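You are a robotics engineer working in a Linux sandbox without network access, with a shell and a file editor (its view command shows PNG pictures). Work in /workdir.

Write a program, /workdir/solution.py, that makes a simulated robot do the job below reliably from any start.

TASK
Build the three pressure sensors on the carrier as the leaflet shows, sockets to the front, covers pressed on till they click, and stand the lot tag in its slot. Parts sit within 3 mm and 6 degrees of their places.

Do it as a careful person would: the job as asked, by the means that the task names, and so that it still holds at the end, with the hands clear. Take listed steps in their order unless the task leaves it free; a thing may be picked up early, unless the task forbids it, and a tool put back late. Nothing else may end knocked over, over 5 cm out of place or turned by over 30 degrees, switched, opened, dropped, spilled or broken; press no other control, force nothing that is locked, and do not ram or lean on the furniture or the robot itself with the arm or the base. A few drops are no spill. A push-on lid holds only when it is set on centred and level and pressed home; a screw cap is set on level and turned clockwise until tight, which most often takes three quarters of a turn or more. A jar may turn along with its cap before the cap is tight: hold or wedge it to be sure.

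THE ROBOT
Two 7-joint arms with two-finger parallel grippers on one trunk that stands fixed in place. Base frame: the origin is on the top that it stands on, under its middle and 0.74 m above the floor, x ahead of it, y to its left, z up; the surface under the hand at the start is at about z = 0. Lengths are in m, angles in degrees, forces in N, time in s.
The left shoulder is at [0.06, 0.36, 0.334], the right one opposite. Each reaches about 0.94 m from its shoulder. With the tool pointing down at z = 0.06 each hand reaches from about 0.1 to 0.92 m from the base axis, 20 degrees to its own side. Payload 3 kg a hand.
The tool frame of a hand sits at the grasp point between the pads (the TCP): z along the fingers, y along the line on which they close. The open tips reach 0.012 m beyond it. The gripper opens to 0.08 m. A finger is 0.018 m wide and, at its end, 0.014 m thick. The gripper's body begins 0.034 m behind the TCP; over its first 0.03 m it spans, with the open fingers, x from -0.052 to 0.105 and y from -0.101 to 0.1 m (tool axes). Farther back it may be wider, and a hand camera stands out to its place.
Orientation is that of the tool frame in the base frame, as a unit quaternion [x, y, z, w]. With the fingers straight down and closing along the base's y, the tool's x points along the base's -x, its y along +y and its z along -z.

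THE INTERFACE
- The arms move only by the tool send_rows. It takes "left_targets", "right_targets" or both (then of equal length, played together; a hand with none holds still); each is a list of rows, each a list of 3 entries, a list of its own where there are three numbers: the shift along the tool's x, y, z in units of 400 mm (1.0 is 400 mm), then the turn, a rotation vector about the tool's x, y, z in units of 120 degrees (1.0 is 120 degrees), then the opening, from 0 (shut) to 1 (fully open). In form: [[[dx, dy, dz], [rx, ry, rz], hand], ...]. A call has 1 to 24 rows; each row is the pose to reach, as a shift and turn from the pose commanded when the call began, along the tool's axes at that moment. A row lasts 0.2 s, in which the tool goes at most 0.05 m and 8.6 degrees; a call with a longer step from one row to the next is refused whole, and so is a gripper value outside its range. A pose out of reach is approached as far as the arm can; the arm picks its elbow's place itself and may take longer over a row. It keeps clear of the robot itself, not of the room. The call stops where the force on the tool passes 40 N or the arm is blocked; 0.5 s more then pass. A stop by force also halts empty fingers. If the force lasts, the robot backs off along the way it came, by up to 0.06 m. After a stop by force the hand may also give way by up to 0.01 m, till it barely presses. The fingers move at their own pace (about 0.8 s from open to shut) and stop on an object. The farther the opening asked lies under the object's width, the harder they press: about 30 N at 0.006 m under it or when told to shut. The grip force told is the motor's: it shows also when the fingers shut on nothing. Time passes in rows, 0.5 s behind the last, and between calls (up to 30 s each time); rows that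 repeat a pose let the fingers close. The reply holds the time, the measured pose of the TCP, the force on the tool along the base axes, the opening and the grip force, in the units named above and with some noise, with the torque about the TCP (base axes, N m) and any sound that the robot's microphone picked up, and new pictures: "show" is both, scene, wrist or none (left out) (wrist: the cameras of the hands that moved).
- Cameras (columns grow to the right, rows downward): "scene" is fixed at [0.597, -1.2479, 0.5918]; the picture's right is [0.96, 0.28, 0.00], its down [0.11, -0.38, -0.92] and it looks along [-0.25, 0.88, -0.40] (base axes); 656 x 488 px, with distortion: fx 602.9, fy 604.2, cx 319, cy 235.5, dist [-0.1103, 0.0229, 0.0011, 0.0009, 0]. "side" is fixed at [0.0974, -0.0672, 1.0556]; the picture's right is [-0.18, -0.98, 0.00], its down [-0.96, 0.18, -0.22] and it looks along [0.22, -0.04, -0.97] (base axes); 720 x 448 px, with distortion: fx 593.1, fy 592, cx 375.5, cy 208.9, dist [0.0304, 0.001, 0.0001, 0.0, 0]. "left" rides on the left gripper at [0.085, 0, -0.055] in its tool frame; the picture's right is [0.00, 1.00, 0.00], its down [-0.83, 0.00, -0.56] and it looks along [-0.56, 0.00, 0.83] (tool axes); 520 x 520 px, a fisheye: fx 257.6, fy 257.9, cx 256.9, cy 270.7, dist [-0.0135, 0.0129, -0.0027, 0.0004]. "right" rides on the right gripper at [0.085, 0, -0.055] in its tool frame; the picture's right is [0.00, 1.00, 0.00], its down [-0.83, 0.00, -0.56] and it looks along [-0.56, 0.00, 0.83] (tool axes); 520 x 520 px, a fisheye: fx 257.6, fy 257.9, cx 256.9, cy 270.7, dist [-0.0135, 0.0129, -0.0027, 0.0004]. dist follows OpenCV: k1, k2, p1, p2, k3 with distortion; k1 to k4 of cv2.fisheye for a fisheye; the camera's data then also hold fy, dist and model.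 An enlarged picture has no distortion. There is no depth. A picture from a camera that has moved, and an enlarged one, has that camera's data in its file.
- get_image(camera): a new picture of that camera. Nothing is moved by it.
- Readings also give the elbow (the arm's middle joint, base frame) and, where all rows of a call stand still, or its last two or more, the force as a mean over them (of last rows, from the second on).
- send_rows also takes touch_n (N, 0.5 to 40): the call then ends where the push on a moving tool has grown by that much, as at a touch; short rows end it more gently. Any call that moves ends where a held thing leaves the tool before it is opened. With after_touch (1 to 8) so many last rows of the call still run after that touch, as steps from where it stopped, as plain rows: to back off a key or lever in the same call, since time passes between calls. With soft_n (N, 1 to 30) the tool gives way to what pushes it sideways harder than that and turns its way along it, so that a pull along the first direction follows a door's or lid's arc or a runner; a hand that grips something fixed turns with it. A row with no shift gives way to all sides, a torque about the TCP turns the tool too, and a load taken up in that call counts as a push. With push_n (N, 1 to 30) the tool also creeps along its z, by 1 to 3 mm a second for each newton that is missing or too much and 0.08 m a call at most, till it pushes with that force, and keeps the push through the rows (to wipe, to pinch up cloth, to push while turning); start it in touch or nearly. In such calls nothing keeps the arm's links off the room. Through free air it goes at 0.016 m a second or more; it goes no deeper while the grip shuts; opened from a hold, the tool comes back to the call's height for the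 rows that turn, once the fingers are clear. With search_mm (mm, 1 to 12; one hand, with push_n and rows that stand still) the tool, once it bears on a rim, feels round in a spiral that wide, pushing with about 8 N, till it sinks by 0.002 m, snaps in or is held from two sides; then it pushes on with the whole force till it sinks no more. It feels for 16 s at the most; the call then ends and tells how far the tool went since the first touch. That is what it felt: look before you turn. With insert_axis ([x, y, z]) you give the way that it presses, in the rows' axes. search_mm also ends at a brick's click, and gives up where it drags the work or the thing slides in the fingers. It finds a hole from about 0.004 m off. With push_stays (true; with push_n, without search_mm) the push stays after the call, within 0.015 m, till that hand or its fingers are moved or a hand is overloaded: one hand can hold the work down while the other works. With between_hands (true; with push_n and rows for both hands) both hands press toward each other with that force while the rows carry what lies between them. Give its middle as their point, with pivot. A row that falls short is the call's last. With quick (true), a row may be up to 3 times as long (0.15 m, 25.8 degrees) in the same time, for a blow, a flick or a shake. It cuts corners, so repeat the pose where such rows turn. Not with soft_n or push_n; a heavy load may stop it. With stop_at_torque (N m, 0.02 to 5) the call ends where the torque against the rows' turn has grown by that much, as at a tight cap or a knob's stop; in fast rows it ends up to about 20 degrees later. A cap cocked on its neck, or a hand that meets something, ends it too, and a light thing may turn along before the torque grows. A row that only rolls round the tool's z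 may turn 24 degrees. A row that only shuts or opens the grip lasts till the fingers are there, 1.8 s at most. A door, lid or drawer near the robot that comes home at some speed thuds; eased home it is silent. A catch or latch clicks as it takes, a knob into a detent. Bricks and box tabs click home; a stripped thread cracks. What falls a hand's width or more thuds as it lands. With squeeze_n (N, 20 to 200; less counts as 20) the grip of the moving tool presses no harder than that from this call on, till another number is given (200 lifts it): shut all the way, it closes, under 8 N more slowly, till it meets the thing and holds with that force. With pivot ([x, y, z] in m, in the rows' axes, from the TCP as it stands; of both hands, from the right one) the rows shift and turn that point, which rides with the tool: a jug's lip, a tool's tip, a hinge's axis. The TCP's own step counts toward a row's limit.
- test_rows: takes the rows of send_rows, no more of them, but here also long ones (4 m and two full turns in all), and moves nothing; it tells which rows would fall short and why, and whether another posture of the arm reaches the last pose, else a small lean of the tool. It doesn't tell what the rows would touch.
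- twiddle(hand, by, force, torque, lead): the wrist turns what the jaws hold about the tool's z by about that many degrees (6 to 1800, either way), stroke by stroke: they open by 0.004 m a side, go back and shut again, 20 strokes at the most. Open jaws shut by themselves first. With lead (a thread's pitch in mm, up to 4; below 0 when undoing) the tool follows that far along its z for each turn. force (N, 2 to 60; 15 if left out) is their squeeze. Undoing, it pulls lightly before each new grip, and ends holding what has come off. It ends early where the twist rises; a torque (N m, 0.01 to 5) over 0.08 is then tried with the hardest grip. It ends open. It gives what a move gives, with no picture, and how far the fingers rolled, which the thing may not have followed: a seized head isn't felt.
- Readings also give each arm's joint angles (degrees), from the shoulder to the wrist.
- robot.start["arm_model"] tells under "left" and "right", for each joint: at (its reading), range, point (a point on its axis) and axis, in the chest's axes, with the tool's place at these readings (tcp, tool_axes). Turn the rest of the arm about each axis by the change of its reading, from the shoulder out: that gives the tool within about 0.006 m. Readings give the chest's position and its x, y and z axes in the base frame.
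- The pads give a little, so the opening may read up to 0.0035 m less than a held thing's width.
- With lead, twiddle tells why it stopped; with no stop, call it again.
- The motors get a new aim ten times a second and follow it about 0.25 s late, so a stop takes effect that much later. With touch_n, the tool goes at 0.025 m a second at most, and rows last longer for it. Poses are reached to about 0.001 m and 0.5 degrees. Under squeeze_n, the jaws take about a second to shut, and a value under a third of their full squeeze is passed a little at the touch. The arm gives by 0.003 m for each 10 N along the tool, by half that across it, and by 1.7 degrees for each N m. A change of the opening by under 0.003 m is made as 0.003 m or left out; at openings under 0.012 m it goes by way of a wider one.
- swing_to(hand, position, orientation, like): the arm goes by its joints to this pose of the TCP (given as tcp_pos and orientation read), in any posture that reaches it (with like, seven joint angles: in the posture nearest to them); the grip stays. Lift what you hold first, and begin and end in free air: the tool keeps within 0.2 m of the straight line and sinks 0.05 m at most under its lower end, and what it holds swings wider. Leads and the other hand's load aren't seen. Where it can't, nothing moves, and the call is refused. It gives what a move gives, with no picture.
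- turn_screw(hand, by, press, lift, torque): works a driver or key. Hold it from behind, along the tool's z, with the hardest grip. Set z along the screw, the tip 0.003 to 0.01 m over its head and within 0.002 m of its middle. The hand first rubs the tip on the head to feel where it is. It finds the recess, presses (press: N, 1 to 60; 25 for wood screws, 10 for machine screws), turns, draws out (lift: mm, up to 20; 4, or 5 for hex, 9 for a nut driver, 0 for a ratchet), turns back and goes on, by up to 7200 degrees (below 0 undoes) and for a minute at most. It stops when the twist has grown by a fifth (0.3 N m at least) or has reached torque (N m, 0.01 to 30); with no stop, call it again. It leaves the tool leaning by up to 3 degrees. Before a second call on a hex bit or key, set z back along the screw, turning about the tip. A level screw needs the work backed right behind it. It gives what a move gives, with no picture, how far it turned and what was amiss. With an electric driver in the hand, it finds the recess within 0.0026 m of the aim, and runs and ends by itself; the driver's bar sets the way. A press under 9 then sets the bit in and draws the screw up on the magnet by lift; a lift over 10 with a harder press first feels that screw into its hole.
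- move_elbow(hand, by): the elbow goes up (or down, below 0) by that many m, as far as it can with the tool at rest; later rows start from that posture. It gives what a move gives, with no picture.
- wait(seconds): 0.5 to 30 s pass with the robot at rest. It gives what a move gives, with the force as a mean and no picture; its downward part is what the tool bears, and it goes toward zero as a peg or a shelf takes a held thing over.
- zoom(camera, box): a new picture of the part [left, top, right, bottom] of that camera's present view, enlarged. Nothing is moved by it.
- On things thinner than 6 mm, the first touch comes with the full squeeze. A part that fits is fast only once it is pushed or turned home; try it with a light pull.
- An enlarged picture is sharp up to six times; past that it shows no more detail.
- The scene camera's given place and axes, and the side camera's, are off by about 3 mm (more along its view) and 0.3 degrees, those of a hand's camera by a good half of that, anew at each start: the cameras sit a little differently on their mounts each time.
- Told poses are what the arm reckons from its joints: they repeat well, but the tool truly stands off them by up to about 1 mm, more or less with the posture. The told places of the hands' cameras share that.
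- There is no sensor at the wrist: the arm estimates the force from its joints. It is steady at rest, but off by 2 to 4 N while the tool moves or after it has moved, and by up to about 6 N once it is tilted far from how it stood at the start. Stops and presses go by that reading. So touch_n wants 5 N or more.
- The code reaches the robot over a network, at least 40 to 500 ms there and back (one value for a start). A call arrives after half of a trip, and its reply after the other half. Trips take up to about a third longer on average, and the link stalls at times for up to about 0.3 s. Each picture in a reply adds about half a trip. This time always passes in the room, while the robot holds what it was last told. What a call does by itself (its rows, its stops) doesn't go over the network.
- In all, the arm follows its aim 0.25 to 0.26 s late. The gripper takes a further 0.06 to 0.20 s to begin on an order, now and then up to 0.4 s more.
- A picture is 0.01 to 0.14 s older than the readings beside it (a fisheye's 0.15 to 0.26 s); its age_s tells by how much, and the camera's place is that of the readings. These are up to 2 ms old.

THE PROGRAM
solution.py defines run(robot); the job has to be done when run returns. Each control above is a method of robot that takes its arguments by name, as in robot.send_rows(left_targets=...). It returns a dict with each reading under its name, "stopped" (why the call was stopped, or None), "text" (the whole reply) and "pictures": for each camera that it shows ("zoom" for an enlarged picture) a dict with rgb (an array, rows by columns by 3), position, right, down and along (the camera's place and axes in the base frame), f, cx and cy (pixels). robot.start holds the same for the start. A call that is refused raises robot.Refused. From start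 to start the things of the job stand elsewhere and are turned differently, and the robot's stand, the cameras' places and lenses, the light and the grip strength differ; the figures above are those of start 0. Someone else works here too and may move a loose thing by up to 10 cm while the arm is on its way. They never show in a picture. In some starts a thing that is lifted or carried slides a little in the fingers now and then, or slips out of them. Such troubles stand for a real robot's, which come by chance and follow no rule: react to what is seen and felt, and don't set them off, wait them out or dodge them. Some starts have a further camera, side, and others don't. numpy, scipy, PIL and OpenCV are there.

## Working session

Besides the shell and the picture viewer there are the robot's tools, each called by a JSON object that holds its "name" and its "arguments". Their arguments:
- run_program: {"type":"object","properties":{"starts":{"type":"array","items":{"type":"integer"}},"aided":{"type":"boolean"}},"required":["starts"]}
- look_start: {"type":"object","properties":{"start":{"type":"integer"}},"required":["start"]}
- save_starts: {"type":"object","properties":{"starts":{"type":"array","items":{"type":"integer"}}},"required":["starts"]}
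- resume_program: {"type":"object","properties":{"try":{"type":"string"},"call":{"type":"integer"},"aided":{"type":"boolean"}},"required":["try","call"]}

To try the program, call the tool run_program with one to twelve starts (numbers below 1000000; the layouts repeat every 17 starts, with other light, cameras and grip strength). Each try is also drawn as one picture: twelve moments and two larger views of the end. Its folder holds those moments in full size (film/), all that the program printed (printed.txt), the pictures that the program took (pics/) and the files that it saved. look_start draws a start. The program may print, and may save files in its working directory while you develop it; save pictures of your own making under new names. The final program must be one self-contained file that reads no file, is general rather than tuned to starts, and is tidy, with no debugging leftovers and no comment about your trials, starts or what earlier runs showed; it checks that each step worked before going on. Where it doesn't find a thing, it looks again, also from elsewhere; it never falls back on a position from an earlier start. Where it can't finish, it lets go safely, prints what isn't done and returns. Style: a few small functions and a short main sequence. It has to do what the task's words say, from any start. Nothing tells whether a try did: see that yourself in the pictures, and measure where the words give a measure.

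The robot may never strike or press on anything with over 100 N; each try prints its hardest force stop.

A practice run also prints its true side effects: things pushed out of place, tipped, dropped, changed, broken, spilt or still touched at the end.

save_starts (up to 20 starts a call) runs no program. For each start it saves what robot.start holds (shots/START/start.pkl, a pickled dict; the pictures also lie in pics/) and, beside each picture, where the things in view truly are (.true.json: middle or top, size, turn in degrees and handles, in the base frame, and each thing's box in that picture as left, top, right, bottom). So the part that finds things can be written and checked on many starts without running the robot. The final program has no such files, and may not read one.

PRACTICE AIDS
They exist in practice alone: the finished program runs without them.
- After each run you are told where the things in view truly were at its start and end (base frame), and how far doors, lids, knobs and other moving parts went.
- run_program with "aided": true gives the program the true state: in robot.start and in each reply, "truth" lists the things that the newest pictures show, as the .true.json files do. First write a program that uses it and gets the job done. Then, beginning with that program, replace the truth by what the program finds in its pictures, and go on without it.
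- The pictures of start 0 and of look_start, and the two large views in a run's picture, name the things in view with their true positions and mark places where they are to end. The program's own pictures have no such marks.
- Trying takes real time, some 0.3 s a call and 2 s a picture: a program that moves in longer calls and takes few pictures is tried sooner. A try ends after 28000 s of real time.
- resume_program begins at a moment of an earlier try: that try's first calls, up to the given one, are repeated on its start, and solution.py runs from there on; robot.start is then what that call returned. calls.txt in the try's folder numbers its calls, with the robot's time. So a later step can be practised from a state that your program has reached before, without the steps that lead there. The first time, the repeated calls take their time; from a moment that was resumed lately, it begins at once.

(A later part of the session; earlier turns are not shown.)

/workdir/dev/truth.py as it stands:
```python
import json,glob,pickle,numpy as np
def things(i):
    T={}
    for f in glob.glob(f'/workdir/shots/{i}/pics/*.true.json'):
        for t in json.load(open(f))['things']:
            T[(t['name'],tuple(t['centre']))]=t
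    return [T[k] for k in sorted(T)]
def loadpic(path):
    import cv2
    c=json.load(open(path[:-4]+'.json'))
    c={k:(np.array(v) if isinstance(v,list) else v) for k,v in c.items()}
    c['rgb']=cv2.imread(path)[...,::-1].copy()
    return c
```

```bash
cd /workdir; cat dev/p1_shapes.py dev/p2_vision.py
```

```text
"""Builds the three pressure sensors on the carrier and stands the lot tag in its slot.

Lengths are in mm, angles in degrees, poses are 4 x 4 matrices. A thing's frame lies in the middle
of its foot, with x to the back, y to the left and z up. Things are found by laying their outlines
over the pictures of the hand cameras.
"""
from dataclasses import dataclass
from functools import cached_property
from itertools import groupby, product

import cv2
import numpy as np
from numpy.linalg import inv, norm
from scipy.spatial import ConvexHull
from scipy.spatial.transform import Rotation

# ---------------------------------------------------------------- geometry


def pose(x=0, y=0, z=0, yaw=0, pitch=0, roll=0):
    T = np.eye(4)
    T[:3, :3] = Rotation.from_euler("ZYX", [yaw, pitch, roll], degrees=True).as_matrix()
    T[:3, 3] = x, y, z
    return T


def turned(vector):
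    T = np.eye(4)
    T[:3, :3] = Rotation.from_rotvec(vector, degrees=True).as_matrix()
    return T


def carry(T, points):
    return points @ T[:3, :3].T + T[:3, 3]


def turn_between(A, B):
    """The rotation vector from A to B, in A's axes."""
    return Rotation.from_matrix(A[:3, :3].T @ B[:3, :3]).as_rotvec(degrees=True)


def grid(reach, step):
    ticks = np.arange(-reach, reach + step / 2, step)
    return np.array([(x, y, 0) for x, y in product(ticks, ticks)])


def oblong(x0, x1, y0, y1, z):
    return np.array([(x0, y0, z), (x1, y0, z), (x1, y1, z), (x0, y1, z)], float)


def circle(radius, z, x=0, y=0, n=16):
    a = np.arange(n) * 2 * np.pi / n
    radius *= 1 + (np.pi / n) ** 2 / 3
    return np.stack([x + radius * np.cos(a), y + radius * np.sin(a), z + 0 * a], 1)


def block(x0, x1, y0, y1, z0, z1, chamfer=0.0):
    return np.vstack([oblong(x0 + i, x1 - i, y0 + j, y1 - j, z)
                      for i, j, k in chamfer * (1 - np.eye(3)) for z in (z0 + k, z1 - k)])


def stack(x0, x1, y0, y1, *levels):
    """The corners of an oblong body, given as (inset, height) of its levels."""
    return np.vstack([oblong(x0 + i, x1 - i, y0 + i, y1 - i, z) for i, z in levels])


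def pieces(a, b, length):
    ends = np.linspace(a, b, 2 + int(norm(b - a) / length))
    return list(zip(ends, ends[1:]))


class Shape:
    """Convex bodies, with closed lines marked on them. Walls stand for a body that is hollow."""

    def __init__(self, bodies, marks=(), walls=None, piece=9.3):
        edges, faces = [], []
        for body in bodies:
            hull = ConvexHull(body)
            for (i, k), j in np.ndenumerate(hull.neighbors):
                a, b = body[np.delete(hull.simplices[i], k)]
                if i < j and norm(b - a) > 1.7 and not np.allclose(*hull.equations[[i, j]], atol=1e-3):
                    edges += pieces(a, b, piece)
                    faces += [hull.equations[[i, j]]] * (len(edges) - len(faces))
        for mark in marks:
            edges += [p for a, b in zip(mark, np.roll(mark, 1, 0)) for p in pieces(a, b, piece)]
        faces += [[(0, 0, 0, 1), (0, 0, 0, -1)]] * (len(edges) - len(faces))
        self.edges, self.faces = np.array(edges), np.array(faces)
        self.solids = [np.unique(ConvexHull(b).equations.round(5), axis=0) for b in walls or bodies]
        self.corners = np.vstack(bodies)
        self.middle = (bodies[0].min(0) + bodies[0].max(0)) / 2
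        self.size = np.ptp(bodies[0], axis=0)
        rim = self.edges[self.faces[:, 0, :3].any(1)].mean(1)
        self.skin = self.middle + 0.85 * (rim[(abs(rim - self.middle) <= self.size / 2 + 0.1).all(1)] - self.middle)

    def hides(self, T, points, eye):
        points, eye = carry(inv(T), points), carry(inv(T), eye)
        hidden = np.zeros(len(points), bool)
        for planes in self.solids:
            a, b = (p @ planes[:, :3].T + planes[:, 3] + 0.15 for p in (points, eye))
            crossing = a / (a - b + 1e-9)
            enter = np.where(a > 0, np.where(b > 0, 2, crossing), 0).max(1)
            hidden |= enter < np.where((a <= 0) & (b > 0), crossing, 1).min(1)
        return hidden

    def outline(self, T, eye, others=()):
        """The pieces of its silhouette and of its marks that neither it nor the others hide."""
        facing = self.faces @ np.append(carry(inv(T), eye), 1) > 0
        edges = carry(T, self.edges[facing[:, 0] != facing[:, 1]])
        for shape, place in [(self, T), *others]:
            near_ends = 0.6 * edges + 0.4 * edges.mean(1, keepdims=True)
            edges = edges[~shape.hides(place, near_ends.reshape(-1, 3), eye).reshape(-1, 2).any(1)]
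        return edges

    def gap(self, T, points):
        """How near the points come to it; below 0 inside."""
        points = carry(inv(T), points)
        return min((points @ planes[:, :3].T + planes[:, 3]).max(1).min() for planes in self.solids)


def gap(a, A, b, B):
    return min(a.gap(A, carry(B, b.edges.reshape(-1, 3))), b.gap(B, carry(A, a.edges.reshape(-1, 3))))


def mirrored(body):
    return [body * (i, j, 1) for i, j in product((1, -1), (1, -1))]


PLATE, NESTS, SLOT = 8, (90, 0, -90), -149
BRACKET = [np.vstack([block(23.5, 39.5, 24.5, 29.5, PLATE, 12.8), oblong(23.5, 39.5, 26, 29.5, 15)]),
           np.vstack([block(34.5, 39.5, 13.5, 24.5, PLATE, 12.8), oblong(36, 39.5, 13.5, 24.5, 15)])]
CARRIER = Shape([stack(-67, 60, -170, 144, (0, 0), (0, PLATE - 1), (1, PLATE)),
                 block(-29, 29, SLOT - 6, SLOT + 6, PLATE, 18)]
                + [b + (0, y, 0) for leg in BRACKET for b in mirrored(leg) for y in NESTS],
                [oblong(-26.6, 26.6, SLOT - 3.1, SLOT + 3.1, 18)], piece=17)
SOCKET = block(-48, -32, -10, 10, 8, 19.6, 1.5)
HOUSING = Shape([stack(-34, 34, -24, 24, (1, 0), (0, 1), (0, 27), (1, 28)), SOCKET],
                [oblong(-31, 31, -21, 21, 28), circle(11.8, 7)],
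                [SOCKET, block(-33, 33, -23, 23, 0, 3), block(-34, -31, -23, 23, 1, 27)]
                + mirrored(block(-33, 33, 21, 23, 0, 28))[:2] + mirrored(block(31, 33, -23, 23, 0, 28))[::2])
COVER = Shape([stack(-37.3, 37.3, -27.3, 27.3, (0, 0), (0, 9), (1, 10))],
              [oblong(-18, 2, -18, 18, 10), circle(4, 10, x=22, n=8)])
BOARD = Shape([block(-29.25, 29.25, -19.25, 19.25, 0, 1.6), block(-7, 7, -7, 7, 0.6, 13.7, 1)],
              mirrored(circle(3.3, 1.6, 23.65, 13.75, n=8)) + mirrored(oblong(14, 22, -4, 4, 2.3))[::2])
CELL = Shape([np.vstack([circle(7.9, 0), circle(9, 1.1), circle(9, 7.9), circle(7.9, 9)])], [circle(6.2, 9)])
TAG = Shape([block(-1.5, 1.5, -25, 25, 0, 42, 0.6)])
LEAFLET = Shape([np.vstack([block(0, 193, -210, 210, 0, 3), oblong(132, 138, -210, 210, 265)])], piece=20)
FINGER = Shape([block(-9, 9, 0, 14, -9, 12), np.vstack([oblong(-9, 9, 5, 14, -9), block(-10.5, 10.5, 12, 26, -37, -26)])])
PALM = Shape([np.vstack([oblong(-22, 22, -100, 100, -35), block(-32, 32, -102, 102, -100, -55)]),
              block(-50, 50, -50, 50, -300, -100)], piece=15)
CAMERA = Shape([block(65, 105, -20, 20, -78, -40)])


# ---------------------------------------------------------------- vision

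TABLE_BLUE = np.array([72, 113, 150])
CELL_SIZE = 4
TABLE_GRID = grid(660, CELL_SIZE).reshape(331, 331, 3) + (360, 0, 0)
BASES = {"left": np.array([60, 360]), "right": np.array([60, -360])}
WORKSPACE = (abs(TABLE_GRID - (360, 0, 0)) < (320, 640, 1)).all(2) & (norm(abs(TABLE_GRID[..., :2]) - BASES["left"], axis=2) > 100)
PAINTS = {  # ranges of hue, saturation and value, in the light in which the table is TABLE_BLUE
    "white": ((-60, 300), (0, 0.2), (115, 999)), "black": ((-60, 300), (0, 0.45), (0, 115)),
    "blue": ((216, 250), (0.55, 1), (0, 999)), "red": ((-30, 14), (0.45, 1), (0, 999)),
    "green": ((85, 175), (0.3, 1), (0, 999)), "yellow": ((34, 65), (0.4, 1), (0, 999)),
    "brass": ((25, 65), (0.2, 1), (0, 999)), "orange": ((12, 33), (0.45, 1), (0, 999)),
    "table": ((195, 216), (0.25, 0.8), (60, 999))}


class View:
    """One picture of a hand camera, with the (shape, pose) pairs that stand in its way."""

    def __init__(self, picture, offset, screens):
        self.camera, self.screens = picture, screens
        self.eye = 1000 * picture["position"] + offset
        self.axes = np.array([picture[k] for k in ("right", "down", "along")])
        self.rgb = cv2.GaussianBlur(picture["rgb"].astype(np.float32), (0, 0), 0.7)

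    def project(self, points):
        c, p = self.camera, (points - self.eye) @ self.axes.T
        scale = 1 / np.maximum(p[..., 2], 1e-3)
        if c.get("model") == "fisheye":
            side = np.hypot(p[..., 0], p[..., 1]) + 1e-9
            angle = np.arctan2(side, p[..., 2])
            scale = np.where(angle < 1.08, angle * np.polyval([*c["dist"][::-1], 1], angle ** 2), 9) / side
        return p[..., :2] * scale[..., None] * (c["f"], c.get("fy", c["f"])) + (c["cx"], c["cy"])

    def shows(self, points):
        uv = self.project(points)
        return ((uv > 3) & (uv < np.array(self.rgb.shape[1::-1]) - 4)).all(-1)

    def colours(self, points):
        uv = self.project(points).astype(np.float32).reshape(len(points), -1, 2)
        return cv2.remap(self.rgb, uv, None, cv2.INTER_LINEAR, borderMode=cv2.BORDER_REPLICATE).reshape(points.shape)

    @cached_property
    def gains(self):
        near = TABLE_GRID[norm(TABLE_GRID[..., :2] - self.eye[:2], axis=2) < 250]
        colours = self.colours(near[self.shows(near)])
        blueness = (colours[:, 2] - colours[:, 0]) / (colours.sum(1) + 30)
        low, high = np.percentile(blueness, [60, 90])
        return TABLE_BLUE / np.median(colours[(blueness >= low) & (blueness <= high)], 0)

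    def painted(self, points, paint, shade=1):
        rgb = (self.colours(points) * self.gains / shade).astype(np.float32).reshape(len(points), -1, 3)
        hsv = cv2.cvtColor(rgb, cv2.COLOR_RGB2HSV).reshape(points.shape)
        hsv[..., 0] = (hsv[..., 0] + 60) % 360 - 60
        low, high = np.array(PAINTS[paint]).T
        return ((hsv >= low) & (hsv <= high)).all(-1) & self.shows(points)

    def patches(self, paint, size, height, shade=1):
        """The middles of the patches of this paint and about this size, the clearest first."""
        points = TABLE_GRID + (0, 0, height)
        mask = (self.painted(points, paint, shade) & WORKSPACE).astype(np.float32)
        mask = cv2.morphologyEx(mask, cv2.MORPH_CLOSE, np.ones([int(0.25 * size / CELL_SIZE) * 2 + 1] * 2))
        inner, outer = (cv2.GaussianBlur(mask, (0, 0), share * size / CELL_SIZE) for share in (0.35, 0.7))
        score = inner - outer
        peaks = (score == cv2.dilate(score, np.ones((7, 7)))) & (score > 0.03)
        return points[peaks][np.argsort(-score[peaks])]

    def pixel(self, point):
        return norm(point - self.eye) / self.camera["f"]

    def outline(self, shape, T, others=()):
        """The pieces of outline in sight, and for each the direction across it and the line of sight."""
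        edges = shape.outline(T, self.eye, [*self.screens, *others])
        edges = edges[self.shows(edges).all(1)]
        across = np.cross(edges[:, 0] - self.eye, edges[:, 1] - self.eye)
        return edges, across / norm(across, axis=1, keepdims=True)

    def nearest_edges(self, edges, across, reach):
        """How far across each piece an edge of the picture lies, and how strong that is."""
        step = max(0.7 * self.pixel(edges.mean((0, 1))), reach / 8)
        ticks = np.arange(-int(2 * reach / step) - 3, int(2 * reach / step) + 4) * step
        along = np.linspace(edges[:, 0], edges[:, 1], 9, axis=1)[:, 1:-1]
        profile = self.colours(along[:, :, None] + ticks[:, None] * across[:, None, None]).mean(1)
        slope = norm(profile[:, 2:] - profile[:, :-2], axis=2)
        before, here, after = slope[:, :-2], slope[:, 1:-1], slope[:, 2:]
        strength = here * (here >= np.maximum(before, after)) / (profile[:, 2:-2].mean(2) + 25)
        best = np.arange(len(edges)), (strength * np.exp(-(ticks[2:-2] / reach) ** 2 / 2)).argmax(1)
        fine = (before - after)[best] / np.minimum((before - 2 * here + after)[best], -1e-6) / 2
        return ticks[2:-2][best[1]] + step * fine.clip(-0.5, 0.5), strength[best]


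def fit(view, shape, T, slack, others=(), reach=2.5, axes=np.eye(3)):
    """The pose near T that lays the outline on the picture's edges, and the share of it that then lies on one.

    slack is how far it may shift along and turn about the axes.
    """
    start = carry(T, shape.middle)
    finest, moved = max(0.45, 1.2 * view.pixel(start)), np.zeros(6)
    for reach in np.geomspace(max(reach, finest), finest, 5).tolist() + [finest]:
        edges, across = view.outline(shape, T, others)
        if len(edges) < 6:
            return T, 0.0
        off, strength = view.nearest_edges(edges, across, reach)
        middle = carry(T, shape.middle)
        J = np.hstack([across @ axes, np.radians(np.cross(edges.mean(1) - middle, across)) @ axes])
        prior, step = np.diag(1 / np.square(slack)), np.zeros(6)
        for spread in (1, 0.6, 0.4, 0.4):
            weight = strength / (strength + 0.15) / ((off - J @ step) ** 2 + (spread * reach) ** 2)
            step = np.linalg.solve(J.T * weight @ J + prior, J.T * weight @ off - prior @ moved)
        T = pose(*middle + axes @ step[:3]) @ turned(axes @ step[3:]) @ pose(*-middle) @ T
        moved += step
    return T, np.mean(np.exp(-((off - J @ step) / finest * 1.5) ** 2) * np.minimum(1, strength / 0.1))


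def hunt(view, shape, poses, shifts, step, slack, others=(), axes=np.eye(3)):
    """Tries each of the poses at each of the shifts, and fits the best few."""
    trials = []
    for T in poses:
        edges, across = view.outline(shape, T)
        if len(edges) >= 6:
            points, side = edges.mean(1) + shifts[:, None], across * max(0.7 * step, view.pixel(T[:3, 3]))
            a, b = view.colours(points + side), view.colours(points - side)
            change = norm(a - b, axis=2) / ((a + b).mean(2) / 2 + 25)
            score = (change / (change + 0.4)).mean(1)
            trials.append((score.max(), pose(*shifts[score.argmax()]) @ T))
    trials.sort(key=lambda trial: -trial[0])
    fits = [fit(view, shape, T, slack, others, 1.2 * step, axes) for _, T in trials[:4]]
    return max(fits, key=lambda f: f[1], default=(np.eye(4), 0.0))
```

```bash
cd /workdir; cat dev/p3_hand.py
```

```text
# ---------------------------------------------------------------- hands

DOWN = pose(pitch=180)
LANE = 350, 400  # in this range of x both hands can turn freely and travel sideways


class Trouble(Exception):
    """A step that did not work."""


def between(A, B, step):
    """Poses on the straight way from A to B, a row apart."""
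    shift, turn = B[:3, 3] - A[:3, 3], turn_between(A, B)
    count = 1 + int(max(norm(shift) / step, norm(turn) / 7))
    return [pose(*shift * share) @ A @ turned(turn * share) for share in np.arange(1, count + 1) / count]


def raised(T, by):
    return pose(z=by) @ T


def hand_shapes(T, width):
    return [(PALM, T), (FINGER, T @ pose(y=width / 2)), (FINGER, T @ pose(y=-width / 2, yaw=180))]


class Hand:
    def __init__(self, robot, side):
        self.robot, self.side, self.outward = robot, side, np.sign(BASES[side][1])
        self.clicked, self.load = False, None
        self.read(robot.start)
        self.opening, self.camera_error = min(80, self.width), np.zeros(3)
        self.first_picture, self.first_pose = robot.start["pictures"][side], self.pose

    def read(self, reply):
        self.pose = pose(*1000 * np.array(reply[self.side + "_tcp_pos"]))
        self.pose[:3, :3] = Rotation.from_quat(reply[self.side + "_orientation"]).as_matrix()
        self.width = 1000 * reply[self.side + "_gripper_width"]
        self.force = np.array(reply[self.side + "_wrist_force"])
        self.stopped = reply["stopped"]
        self.clicked |= "snap" in reply["text"]

    def rows(self, poses):
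        return {self.side + "_targets": [[(carry(inv(self.pose), T[:3, 3]) / 400).tolist(),
                                          (turn_between(self.pose, T) / 120).tolist(), self.opening / 80] for T in poses]}

    def reaches(self, poses):
        """Whether it can pass through the poses, with room to spare towards the arm's foot."""
        inward = [BASES[self.side] - T[:2, 3] for T in poses]
        poses = [pose(*6 * way / norm(way)) @ T for way, T in zip(inward, poses)]
        return "every row is in reach" in self.robot.test_rows(**self.rows(poses))["text"]

    def move(self, *goals, step=35, **options):
        """Goes straight from pose to pose, and tells whether it got there."""
        path = [T for A, B in zip((self.pose, *goals), goals) for T in between(A, B, step)]
        for first in range(0, len(path), 24):
            poses = path[first:first + 24]
            self.read(self.robot.send_rows(**self.rows(poses), **options))
            if self.stopped or norm(self.pose[:3, 3] - poses[-1][:3, 3]) > 8 or norm(turn_between(self.pose, poses[-1])) > 1.5:
                return False
        return True

    def route(self, A, B):
        """The corners of a way that keeps off the arm's own foot and off the leaflet."""
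        way = np.linspace(A[:2, 3], B[:2, 3], 20)
        if norm(way[-1] - way[0]) < 40 or (norm(way - BASES[self.side], axis=1).min() > 285 and way[:, 0].max() < LANE[1]):
            return [B]
        return [pose(np.clip(T[0, 3], *LANE) - T[0, 3]) @ T for T in (A, B)] + [B]

    def travel(self, goal):
        if not self.move(*self.route(self.pose, goal)):
            raise Trouble(f"the {self.side} hand was stopped on its way")

    def feel_to(self, goal, step=5):
        return self.move(goal, step=step, touch_n=8)

    def feel_round(self):
        """Feels in a spiral for the hole that what it holds has just missed."""
        self.read(self.robot.send_rows(**self.rows([self.pose] * 3), push_n=10, search_mm=4,
                                       insert_axis=(-self.pose[2, :3]).tolist()))

    def rise_to(self, height):
        self.move(raised(self.pose, max(0, height - self.pose[2, 3])))

    def raise_elbow(self):
        self.read(self.robot.move_elbow(hand=self.side, by=0.2))

    def set_fingers(self, opening, **options):
        self.opening = min(80, opening)
        self.read(self.robot.send_rows(**self.rows([self.pose]), **options))

    def rest(self):
        self.read(self.robot.wait(seconds=0.5))

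    def look(self, at=None, radius=65):
        """The camera's view; with a point given, an enlarged one of what lies round it."""
        self.rest()
        if at is None:
            picture = self.robot.get_image(camera=self.side)["pictures"][self.side]
        else:
            lens, at = View(self.first_picture, 0, []), carry(self.first_pose @ inv(self.pose), at)
            half = min(200, radius / lens.pixel(at))
            middle = lens.project(at).clip(half, len(lens.rgb) - half)
            box = np.hstack([middle - half, middle + half]).astype(int).tolist()
            picture = self.robot.zoom(camera=self.side, box=box)["pictures"]["zoom"]
        return View(picture, self.pose[:3, :3] @ self.camera_error, hand_shapes(self.pose, self.width))
```

```bash
cd /workdir; cat dev/p4_job.py
```

```text
# ---------------------------------------------------------------- the things and how they are handled

CARRY_HEIGHT = 56
FLAT = (10, 10, 8, 0.1, 0.1, 10)


def grip(tips, x=0, yaw=0, lean=0):
    """The tool's pose in a part's frame, with the finger tips this high above the part's foot."""
    return pose(x, 0, tips + 12 * np.cos(np.radians(lean)) + 9 * np.sin(np.radians(abs(lean))), yaw, lean) @ DOWN


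@dataclass(eq=False)
class Kind:
    shape: Shape
    painted: float = 1  # the least share of it that shows its paint
    width: float = 0  # between the fingers
    entry: float = 0  # how high above its seat it may first touch something
    grips: tuple = ()  # those with which it can be set in, the best first
    detours: tuple = ()  # those with which it can only be moved to a better place
    turns: tuple = (0,)  # those about z that leave it the same
    shade: float = 1  # how bright it looks, for its paint


@dataclass(eq=False)
class Thing:
    name: str
    kind: Kind
    paint: str = None
    hand: Hand = None
    host: "Thing" = None
    seat: np.ndarray = None  # in the host's frame
    pose: np.ndarray = None  # where it was last seen
    done: bool = False

    @property
    def shape(self):
        return self.kind.shape

    @property
    def goal(self):
        return self.host.pose @ self.seat


HOUSINGS = Kind(HOUSING, 0.65, 48, 7, [grip(11), *(grip(10, 21, lean=lean) for lean in (15, 25, 35, 45))],
                [grip(10, -21, 180, lean) for lean in (0, 25, 35)], shade=0.55)
CELLS = Kind(CELL, 0.4, 18, 4, [grip(4.2, yaw=90)], [grip(1.5, lean=lean) for lean in (0, 20, 35, 45)],
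             (0, -30, 30, -60, 60, -90, 90))
BOARDS = Kind(BOARD, 0.45, 14, 15, [grip(4.5, yaw=90)],
              [grip(4.5, yaw=yaw, lean=lean) for lean in (0, 20, 35, 45) for yaw in (0, 90, -90, 180)])
COVERS = Kind(COVER, 0.85, 54.6, 7, [grip(2), grip(2, -12), grip(2, -24), grip(2, -24, lean=-10),
                               *(grip(1.5, 15, lean=lean) for lean in (20, 35))])
TAGS = Kind(TAG, 0.4, 50, 10, [grip(26, lean=lean) for lean in (0, 15, 25)], (), (0, 180))


def leaflet_plan(left, right):
    """The carrier, the leaflet, and then the parts in the order in which they are put in."""
    carrier = Thing("carrier", Kind(CARRIER), "orange")
    housings = [Thing(f"{paint} housing", HOUSINGS, paint, left, carrier, pose(0, y, PLATE))
                for paint, y in zip(("white", "black", "blue"), NESTS)]
    cells = [Thing(f"cell of the {h.name}", CELLS, "brass", right, h, pose(z=3)) for h in housings]
    boards = [Thing(f"{paint} board", BOARDS, paint, right, h, pose(z=13))
              for paint, h in zip(("red", "green", "yellow"), housings)]
    covers = [Thing(f"{h.paint} cover", COVERS, h.paint, left, h, pose(z=22.4)) for h in housings]
    tag = Thing("lot tag", TAGS, "yellow", right, carrier, pose(0, SLOT, PLATE, 90))
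    return [carrier, Thing("leaflet", Kind(LEAFLET)), *housings, *cells, *boards, *covers, tag]


def around(things, *apart):
    return [(t.shape, t.pose) for t in things if t.pose is not None and t not in apart]


# ---------------------------------------------------------------- finding


def lookout(y):
    return pose(370, y, 250, pitch=10) @ DOWN


def park(hand):
    hand.travel(pose(350, 520 * hand.outward, 250) @ DOWN)


def find_carrier(view):
    poses = [pose(*spot[:2], 0, yaw) @ pose(y=45) for spot in view.patches("orange", 250, 12)[:1] for yaw in range(-20, 21, 2)]
    return hunt(view, CARRIER, poses, grid(42, 3), 3, (10, 10, 1, 0.1, 0.1, 5))


def find_leaflet(views):
    trials = [hunt(view, LEAFLET, [pose(x, y, 0, yaw) for x in (470, 545) for yaw in range(-12, 13, 3)],
                   grid(40, 5), 5, (20, 20, 1, 0.1, 0.1, 5))[0] for view in views for y in range(-300, 301, 75)]
    return max(trials, key=lambda T: sum(len(view.outline(LEAFLET, T)[0]) * fit(view, LEAFLET, T, [1] * 6)[1] for view in views))


def level_under(view, part, T, carrier):
    """The height of what the part stands on: table, carrier, holder or the holder's rails."""
    if view.painted(circle(part.shape.size.max() / 2 + 8, 0, *T[:2, 3]), "table").mean() > 0.45:
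        return 0
    if CARRIER.gap(carrier.pose, T[None, :3, 3] * (1, 1, 0)) < 1:
        return PLATE
    return 13 if part.kind is BOARDS else 6


def likeness(view, part, T, quality, things):
    loose = around([t for t in things[2:] if not t.done], part)
    in_sight = len(view.outline(part.shape, T, loose)[0]) / len(part.shape.outline(T, view.eye))
    painted = view.painted(carry(T, part.shape.skin), part.paint, part.kind.shade).mean()
    return quality * min(1, painted / part.kind.painted) * min(1, in_sight / 0.7)


def find(view, part, things):
    """The best place for the part in a wide view, and how like the part that looks."""
    shape, best = part.shape, (part.pose, 0.0)
    taken = [t for t in things[2:] if t is not part and t.pose is not None and (t.kind is part.kind or not t.done)]
    heading = 0 if part.pose is None else np.degrees(np.arctan2(*part.pose[1::-1, 0]))
    spots = [spot for spot in view.patches(part.paint, np.median(shape.size), 5 + shape.middle[2], part.kind.shade)
             if all(norm(spot - carry(t.pose, t.shape.middle)) > 20 for t in taken)]
    trials = [] if part.pose is None else [[part.pose @ pose(yaw=yaw) for yaw in (-8, 0, 8)]]
    trials += [[pose(*spot[:2], 5, heading + yaw) for yaw in ([0] if part.kind is CELLS else range(-88, 89, 8))]
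               for spot in spots[:24 if part.kind is CELLS else 6]]
    for poses in trials:
        T, quality = hunt(view, shape, poses, grid(12, 2), 2, FLAT)
        if quality > best[1] and all(norm(T[:2, 3] - t.pose[:2, 3]) > 17 for t in taken):
            sight, sink = T[:3, 3] - view.eye, T[2, 3] - level_under(view, part, T, things[0])
            found = [fit(view, shape, pose(*-sight * sink / sight[2]) @ T, (3, 3, 0.1, 0.1, 0.1, 3)), (T, 0.7 * quality * (sink > 0))]
            best = max(best, *((T, likeness(view, part, T, quality, things)) for T, quality in found), key=lambda found: found[1])
        if best[1] > 0.65 and part.pose is not None:
            break
    return best


def survey(things, left, right):
    """Looks over the whole table and notes where everything lies."""
    for hand in (left, right):
        hand.rise_to(350)
    views = []
    for hand, ys in ((right, [-370]), (left, [350, 0])):
        for y in ys:
            hand.travel(lookout(y))
            views.append(hand.look())
    things[0].pose, quality = find_carrier(views[-1])
    things[1].pose = find_leaflet(views)
    for part in sorted(things[2:], key=lambda part: -part.shape.size.max()):
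        T, sureness = max((find(view, part, things) for view in (views[part.hand is left], views[2])), key=lambda found: found[1])
        part.pose = T if sureness > SURE else None
    park(right)


SURE = 0.42


def calibrate(hand, things):
    """Finds how far the camera is off its given place, by looking at the carrier from two sides."""
    carrier, rows, seen = things[0], [], []
    for yaw in (0, -90 * hand.outward):
        hand.travel(carrier.pose @ pose(z=80, yaw=yaw) @ DOWN)
        view = hand.look()
        T, quality = hunt(view, CARRIER, [carrier.pose], grid(8, 2), 2, (5, 5, 5, 0.05, 0.05, 2), around(things, carrier))
        if quality < SURE:
            raise Trouble("the carrier is not where it was seen")
        rows.append(np.hstack([np.eye(3)[:, :2], -hand.pose[:3, :3]]))
        seen.append(T[:3, 3])
    solution = np.linalg.lstsq(np.vstack(rows), np.hstack(seen), rcond=None)[0]
    hand.camera_error = solution[2:]
    carrier.pose = pose(*np.append(solution[:2], 0) - T[:3, 3]) @ T


def locate(part, things):
    """Looks for the part from where the hand is, then from higher up and from elsewhere."""
    hand = part.hand
    last = [] if part.pose is None else [part.pose[1, 3]]
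    for y in [None, *last, 180 * hand.outward, 400 * hand.outward, -100 * hand.outward]:
        if y is not None:
            hand.travel(lookout(y))
        view = hand.look()
        T, sureness = find(view, part, things)
        if sureness > SURE:
            part.pose = T
            return view
    raise Trouble("it is nowhere to be seen")


# ---------------------------------------------------------------- taking and setting


def is_free(tool, opening, part, things):
    hand = hand_shapes(tool, opening) + [(CAMERA, tool)]
    return (all(carry(T, shape.corners)[:, 2].min() > 0.5 for shape, T in hand)
            and all(gap(shape, T, other, place) > (8 if other is LEAFLET else 0.5)
                    for other, place in around(things, part) for shape, T in hand))


def hover(T):
    return raised(T, CARRY_HEIGHT - T[2, 3])


def choose_grip(part, things):
    """A grip that is free and in reach, the part's pose that it refers to, and the opening for it."""
    hand, kind = part.hand, part.kind
    for (G, direct), turn in product([(G, True) for G in kind.grips] + [(G, False) for G in kind.detours], kind.turns):
        T = part.pose @ pose(yaw=turn)
        way = [*hand.route(hand.pose, hover(T) @ G), T @ G, hover(T) @ G]
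        if direct:
            way += [*hand.route(way[-1], hover(part.goal) @ G), part.goal @ G]
        openings = [o for o in (min(80, kind.width + 20), kind.width + 7) if is_free(T @ G, o, part, things)]
        if openings and hand.reaches(way):
            return G, T, openings[0], direct
    raise Trouble("there is no way to grip it")


def take(part, things):
    """Picks the part up, and tells whether it can be set in with this grip."""
    hand = part.hand
    hand.raise_elbow()
    for _ in range(6):
        G, part.pose, hand.opening, direct = choose_grip(part, things)
        hand.travel(hover(part.pose) @ G)
        locate(part, things)
        aim = hover(part.pose) @ G
        if norm(aim[:3, 3] - hand.pose[:3, 3]) < 12 and norm(turn_between(aim, hand.pose)) < 10:
            break
    else:
        raise Trouble("it does not stay in sight")
    tool = part.pose @ G
    hand.move(aim, raised(aim, -5))
    hand.feel_to(tool)
    if hand.pose[2, 3] > tool[2, 3] + 2.5:
        raise Trouble("the fingers met something on their way down")
    hand.set_fingers(0)
    hand.load = inv(hand.pose) @ part.pose
    hand.load[1, 3] = 0
    hand.rise_to(aim[2, 3])
    check_load(part)
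    return direct


def holds(part):
    return part.hand.load is not None and -4 < part.hand.width - part.kind.width < 3


def check_load(part):
    if not holds(part):
        raise Trouble("it is not between the fingers")


def free_spot(view, part, things):
    """A pose on the bare table, near the hand, at which the part is easy to grip."""
    hand = part.hand
    spots = [pose(x, y) for x in range(270, 431, 20) for y in range(-600, 601, 20)]
    for T in sorted(spots, key=lambda T: norm(T[:2, 3] - hand.pose[:2, 3])):
        if (norm(T[:2, 3] - BASES[hand.side]) > 300 and view.painted(carry(T, grid(48, 6)), "table").mean() > 0.98
                and all(is_free(tool, 80, part, things) for tool in (T @ inv(hand.load), T @ part.kind.grips[0]))):
            return T
    raise Trouble("there is no room to set it down")


def lower(part, goal, feel_round=False):
    """Lowers the part by touch, and tells whether it got down to the goal."""
    hand = part.hand
    tool = goal @ inv(hand.load)
    hand.move(hover(goal) @ inv(hand.load))
    if hand.feel_to(raised(tool, part.kind.entry + 4)):
        hand.feel_to(raised(tool, -4), step=1.5)
    if feel_round and hand.pose[2, 3] > tool[2, 3] + 2.5:
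        hand.feel_round()
    return hand.pose[2, 3] < tool[2, 3] + 2.5


def release(part):
    hand = part.hand
    part.pose, hand.load = hand.pose @ hand.load, None
    hand.set_fingers(part.kind.width + 7)
    hand.rise_to(hand.pose[2, 3] + CARRY_HEIGHT - part.pose[2, 3])


def set_down(part, things):
    hand = part.hand
    hand.travel(hover(pose(370, hand.pose[1, 3])) @ pose(z=120) @ inv(hand.load))
    goal = free_spot(hand.look(), part, things)
    hand.travel(hover(goal) @ inv(hand.load))
    check_load(part)
    lower(part, goal)
    release(part)


def sight_host(view, part, things):
    host = part.host
    T, quality = fit(view, host.shape, host.pose, (3, 3, 1, 0.05, 0.05, 1), around(things, host), 1.8)
    if quality < 0.35:
        raise Trouble(f"the {host.name} is not where it was")
    host.pose = T


def sight_load(view, part):
    """Measures how the part lies between the fingers."""
    hand = part.hand
    along_sight = (hand.pose @ pose(pitch=-50))[:3, :3]
    slack = (3, 1, 0.1, 0.1, 1, 0.1) if part.kind is CELLS else (5, 1, 5, 0.5, 8, 0.5)
    T, quality = fit(view, part.shape, hand.pose @ hand.load, slack, axes=along_sight)
    if quality < 0.6:
        poses = [hand.pose @ pose(pitch=pitch) @ hand.load for pitch in range(-24, 25, 6)]
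        shifts = grid(14, 2)[:, [0, 2, 1]] @ hand.pose[:3, :3].T
        T, quality = max((T, quality), hunt(view, part.shape, poses, shifts, 2, slack, axes=along_sight), key=lambda found: found[1])
    if quality < 0.35:
        raise Trouble("it can't be made out between the fingers")
    part.pose, hand.load = T, inv(hand.pose) @ T


def set_in(part, things):
    hand = part.hand
    for attempt in range(3):
        hand.rise_to(hand.pose[2, 3] + CARRY_HEIGHT - (hand.pose @ hand.load)[2, 3])
        hand.travel(hover(part.goal) @ inv(hand.load))
        view = hand.look(raised(part.goal, 20)[:3, 3])
        check_load(part)
        sight_load(view, part)
        sight_host(view, part, things)
        if lower(part, part.goal, feel_round=attempt > 0):
            break
    release(part)


def is_seated(part, things):
    view = part.hand.look(carry(part.goal, part.shape.middle))
    sight_host(view, part, things)
    slack = (2, 2, 0.1, 2, 2, 0.1) if part.kind is CELLS else (2, 2, 2, 2, 2, 2)
    part.pose, quality = fit(view, part.shape, part.goal, slack, around(things, part))
    return quality > SURE and norm(part.pose[:3, 3] - part.goal[:3, 3]) < 2.2 and norm(turn_between(part.goal, part.pose)) < 4


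def press(cover):
    """Presses on the cover's middle with the shut fingers till it clicks."""
    hand, top = cover.hand, cover.goal @ grip(10)
    hand.travel(raised(top, 30))
    hand.set_fingers(0)
    if hand.feel_to(raised(top, 5)):
        hand.feel_to(raised(top, -4), step=1.5)
    for _ in range(8):
        if hand.clicked or hand.force[2] > 31:
            break
        hand.move(raised(hand.pose, -2), step=1)
    hand.move(raised(top, 50))
    if not hand.clicked:
        raise Trouble("it did not click")


def start_over(part, things):
    """Empties the hand and finds the part anew."""
    hand = part.hand
    hand.rest()
    hand.rise_to(90)
    if holds(part):
        set_down(part, things)
    elif hand.load is not None:
        part.pose, hand.load = hand.pose @ hand.load, None
    hand.set_fingers(80)
    locate(part, things)


def mount(part, things):
    for attempt in range(6):
        try:
            if attempt or part.pose is None:
                start_over(part, things)
            part.hand.clicked = False
            if not take(part, things):
                set_down(part, things)
                if not take(part, things):
                    raise Trouble("it is still out of reach")
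            set_in(part, things)
            if not is_seated(part, things):
                raise Trouble("it is not in its seat")
            if part.kind is COVERS:
                press(part)
            part.done = True
            return
        except Trouble as trouble:
            print(f"{part.name}: {trouble}")
    raise Trouble(f"the {part.name} could not be put in")


def run(robot):
    left, right = Hand(robot, "left"), Hand(robot, "right")
    things = leaflet_plan(left, right)
    try:
        survey(things, left, right)
        for hand in (left, right):
            calibrate(hand, things)
            park(hand)
        for hand, parts in groupby(things[2:], key=lambda part: part.hand):
            for part in parts:
                mount(part, things)
            park(hand)
    except (Trouble, robot.Refused) as trouble:
        print(trouble)
        print("Not done:", ", ".join(part.name for part in things[2:] if not part.done))
```

```bash
cd /workdir; cat dev/dbg0.py dev/dbg1.py; cat dev/off.py; cat dev/t6.py
```

```text
# ======== debug
np.set_printoptions(suppress=True,precision=1,linewidth=200)
def ypr(T): return np.r_[T[:3,3],Rotation.from_matrix(T[:3,:3]).as_euler('ZYX',degrees=True)].round(1)
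def draw(view,items,name,scale=1.5,gain=1.2):
    im=cv2.resize((255*(view.camera['rgb'][...,::-1]/255.)**(1/gain)).astype(np.uint8),None,fx=scale,fy=scale,interpolation=cv2.INTER_CUBIC)
    for k,(sh,T) in enumerate(items):
        E=sh.outline(T,view.eye,view.screens+[i for i in items if i[1] is not T]); E=E[view.shows(E).all(1)]
        for a,b in ((view.project(E)+.5)*scale-.5)*16:
            cv2.line(im,tuple((a*.8+b*.2).astype(int)),tuple((a*.2+b*.8).astype(int)),[(0,255,0),(255,0,255),(0,255,255)][k%3],1,cv2.LINE_AA,4)
    cv2.imwrite(name+'.png',im[::-1,::-1])


# ======== debug wrappers
import time as _time
_log=open('log.txt','w'); _n=[0]; _things=[]; _truth={}; _t=[0]
def _say(*a): print(f'{_t[0]:.0f}s c{_n[0]}',*a,file=_log,flush=True)
class _Robot:
    def __init__(s,r): s.r=r; s.start=r.start; s.Refused=r.Refused; s.note(r.start)
    def note(s,r):
        for t in r.get('truth') or []: _truth[t['name'],len([1 for u in r['truth'][:r['truth'].index(t)] if u['name']==t['name']])]=t
        s.truth=r.get('truth') or getattr(s,'truth',[])
    def __getattr__(s,k):
        def f(**kw):
            r=getattr(s.r,k)(**kw); _n[0]+=1; _t[0]=r.get('time',_t[0]); s.note(r)
            h=[l for l in r['text'].split('\n') if l.startswith('heard')]
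            if h: _say('   ',k,h)
            if r.get('stopped') and 'as much as was asked' not in r['stopped']: _say('   ',k,'STOP',r['stopped'][:200])
            if k=='test_rows' and 'every row' not in r['text']: _say('    test',r['text'][:230].replace('\n',' '))
            if k=='send_rows':
                extra=[l for l in r['text'].split('\n') if not l.startswith(('left','right','chest','time','heard','stopped'))]
                if extra: _say('    extra',extra)
            return r
        return f
def _true(part,T):
    k=part.name.split()[0] if part.name.startswith('cell') else part.name.split()[-1]
    c=[t for t in _rob[0].truth if t['name'].endswith(k) and (k in('cell','tag') or t['name'].startswith(part.paint))]
    if not c or T is None: return ''
    m=carry(T,part.shape.corners.min(0)/2+part.shape.corners.max(0)/2); t=min(c,key=lambda t:norm(np.array(t['centre'])*1000-m))
    return f"| est-true {(m-np.array(t['centre'])*1000).round(1)} yaw {t['yaw']+90} tilt {t['tilt']}"
_rob=[]; _q=[0]; _view=[None]
def _wrap(name,after):
    f=globals()[name]
    def g(*a,**k):
        try: r=f(*a,**k)
        except Trouble as e: _say('  !',name,e); after(None,*a); raise
        after(r,*a); return r
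    globals()[name]=g
def _fitq(r,view,*a): _q[0]=round(float(r[1]),2); _view[0]=view
_wrap('fit',_fitq)
def _pic(view,items,tag): draw(view,items,f'd{_n[0]:03}_{tag}',1)
def _find(r,view,part,things):
    if view.eye[2]<280 or _t[0]>30 or r[1]>.3: _say(' find',part.name,None if r[0] is None else ypr(r[0]),round(r[1],2),_true(part,r[0]))
    if r[1] and _t[0]>30: _pic(view,[(part.shape,r[0])],'find')
_wrap('find',_find)
_wrap('find_carrier',lambda r,v:_say('carrier',ypr(r[0]),round(r[1],2)))
_wrap('find_leaflet',lambda r,v:_say('leaflet',ypr(r)))
_wrap('calibrate',lambda r,h,t:_say('cal',h.side,h.camera_error,ypr(t[0].pose)))
_wrap('choose_grip',lambda r,p,t:r and _say(' grip',p.name,ypr(r[0]@DOWN),'tool',ypr(r[1]@r[0]@DOWN),r[2]))
_wrap('take',lambda r,p,t:_say(' took',p.name,'w',round(p.hand.width,1),None if p.hand.load is None else ypr(DOWN@p.hand.load)))
def _load(r,view,p): _say(' load',ypr(DOWN@p.hand.load),_q[0],'w',round(p.hand.width,1),_true(p,p.pose))
_wrap('sight_load',_load)
def _host(r,view,p,t): _say(' host',ypr(p.host.pose),_q[0]); _pic(view,[(p.shape,p.pose),(p.host.shape,p.host.pose)],'host')
_wrap('sight_host',_host)
_wrap('lower',lambda r,p,g:_say(' lower',r,ypr(inv(g)@p.hand.pose@p.hand.load),'F',p.hand.force,bool(p.hand.stopped)))
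def _seat(r,p,t): _say(' SEATED' if r else ' NOT SEATED',p.name,ypr(inv(p.goal)@p.pose),_q[0],_true(p,p.pose)); _pic(_view[0],[(p.shape,p.pose),(p.host.shape,p.host.pose)],'seat')
_wrap('is_seated',_seat)
_wrap('press',lambda r,p:_say(' press',p.hand.clicked))
_run=run
def run(robot):
    _rob.append(_Robot(robot)); t0=_time.time(); _run(_rob[0]); _say('cpu',round(_time.process_time()),'wall',round(_time.time()-t0))
import sys; sys.path.insert(0,'/workdir/dev')
from truth import *
from mont import mont
import time
exec(open('/workdir/dev/p1_shapes.py').read()+open('/workdir/dev/p2_vision.py').read())
np.set_printoptions(suppress=True,precision=2,linewidth=200)
CAM_R=np.array([[0,1,0],[-0.8268,0,-0.5626],[-0.5626,0,0.8268]])
def tool_of(pic):
    A=np.array([pic[k] for k in ('right','down','along')]); R=A.T@CAM_R
    T=np.eye(4); T[:3,:3]=R; T[:3,3]=pic['position']*1000-R@(85,0,-55); return T
def hand_at(T,w): return [(PALM,T),(FINGER,T@pose(y=w/2)),(FINGER,T@pose(y=-w/2,yaw=180))]
def view_of(path,w=80):
    p=loadpic(path); return View(p,0,hand_at(tool_of(p),w))
SH={'housing':HOUSING,'cover':COVER,'board':BOARD,'cell':CELL,'tag':TAG,'leaflet':LEAFLET}
def true_pose(t):
    k=t['name'].split()[-1]; c=np.array(t['centre'])*1000
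    return pose(c[0],c[1],t['foot_top_z'][0]*1000,t['yaw']+90)@pose({'housing':7,'leaflet':-96.5}.get(k,0))
def draw(view,items,scale=2,gain=1.2):
    im=cv2.resize((255*(view.camera['rgb'][...,::-1]/255.)**(1/gain)).astype(np.uint8),None,fx=scale,fy=scale,interpolation=cv2.INTER_CUBIC)
    for sh,T,*col in items:
        E=sh.outline(T,view.eye,[] if sh in (PALM,FINGER) else view.screens); E=E[view.shows(E).all(1)]
        for a,b in ((view.project(E)+.5)*scale-.5)*16:
            cv2.line(im,tuple((a*.85+b*.15).astype(int)),tuple((a*.15+b*.85).astype(int)),col[0] if col else (0,255,0),1,cv2.LINE_AA,4)
    return im[::-1,::-1].copy()
def ypr(T): return np.r_[T[:3,3],Rotation.from_matrix(T[:3,:3]).as_euler('ZYX',degrees=True)]
def surveys(s): 
    d=sorted(glob.glob(f'/workdir/runs/008_start{s}'))[0]
    return [view_of(f) for f in sorted(glob.glob(d+'/pics/*.png')) if '000_' not in f]
from off import *
exec(open('/workdir/dev/p3_hand.py').read()+open('/workdir/dev/p4_job.py').read())
import truth
for s in range(17,26):
    V=surveys(s); V=[V[0],V[2],V[1]]; th=leaflet_plan('L','R'); t0=time.time()
    th[0].pose,q=find_carrier(V[-1]); out=[]
    for part in sorted(th[2:], key=lambda part: -part.shape.size.max()):
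        R=[find(v,part,th) for v in (V[part.hand=='L'],V[2])]; T,q=max(R,key=lambda f:f[1]); part.pose=T
        k='cell' if 'cell' in part.name else part.name.split()[-1]
        c=[true_pose(t) for t in truth.things(s%17) if t['name'].endswith(k) and (k in('cell','tag') or t['name'].startswith(part.paint))]
        err=lambda T:min(norm(T[:3,3]-U[:3,3]) for U in c)
        false=max([q for T,q in R if q and err(T)>12],default=0)
        out.append(f'{q:.2f}/{false:.2f}/{err(T):.0f}')
    print(s,*out,round(time.time()-t0))
```

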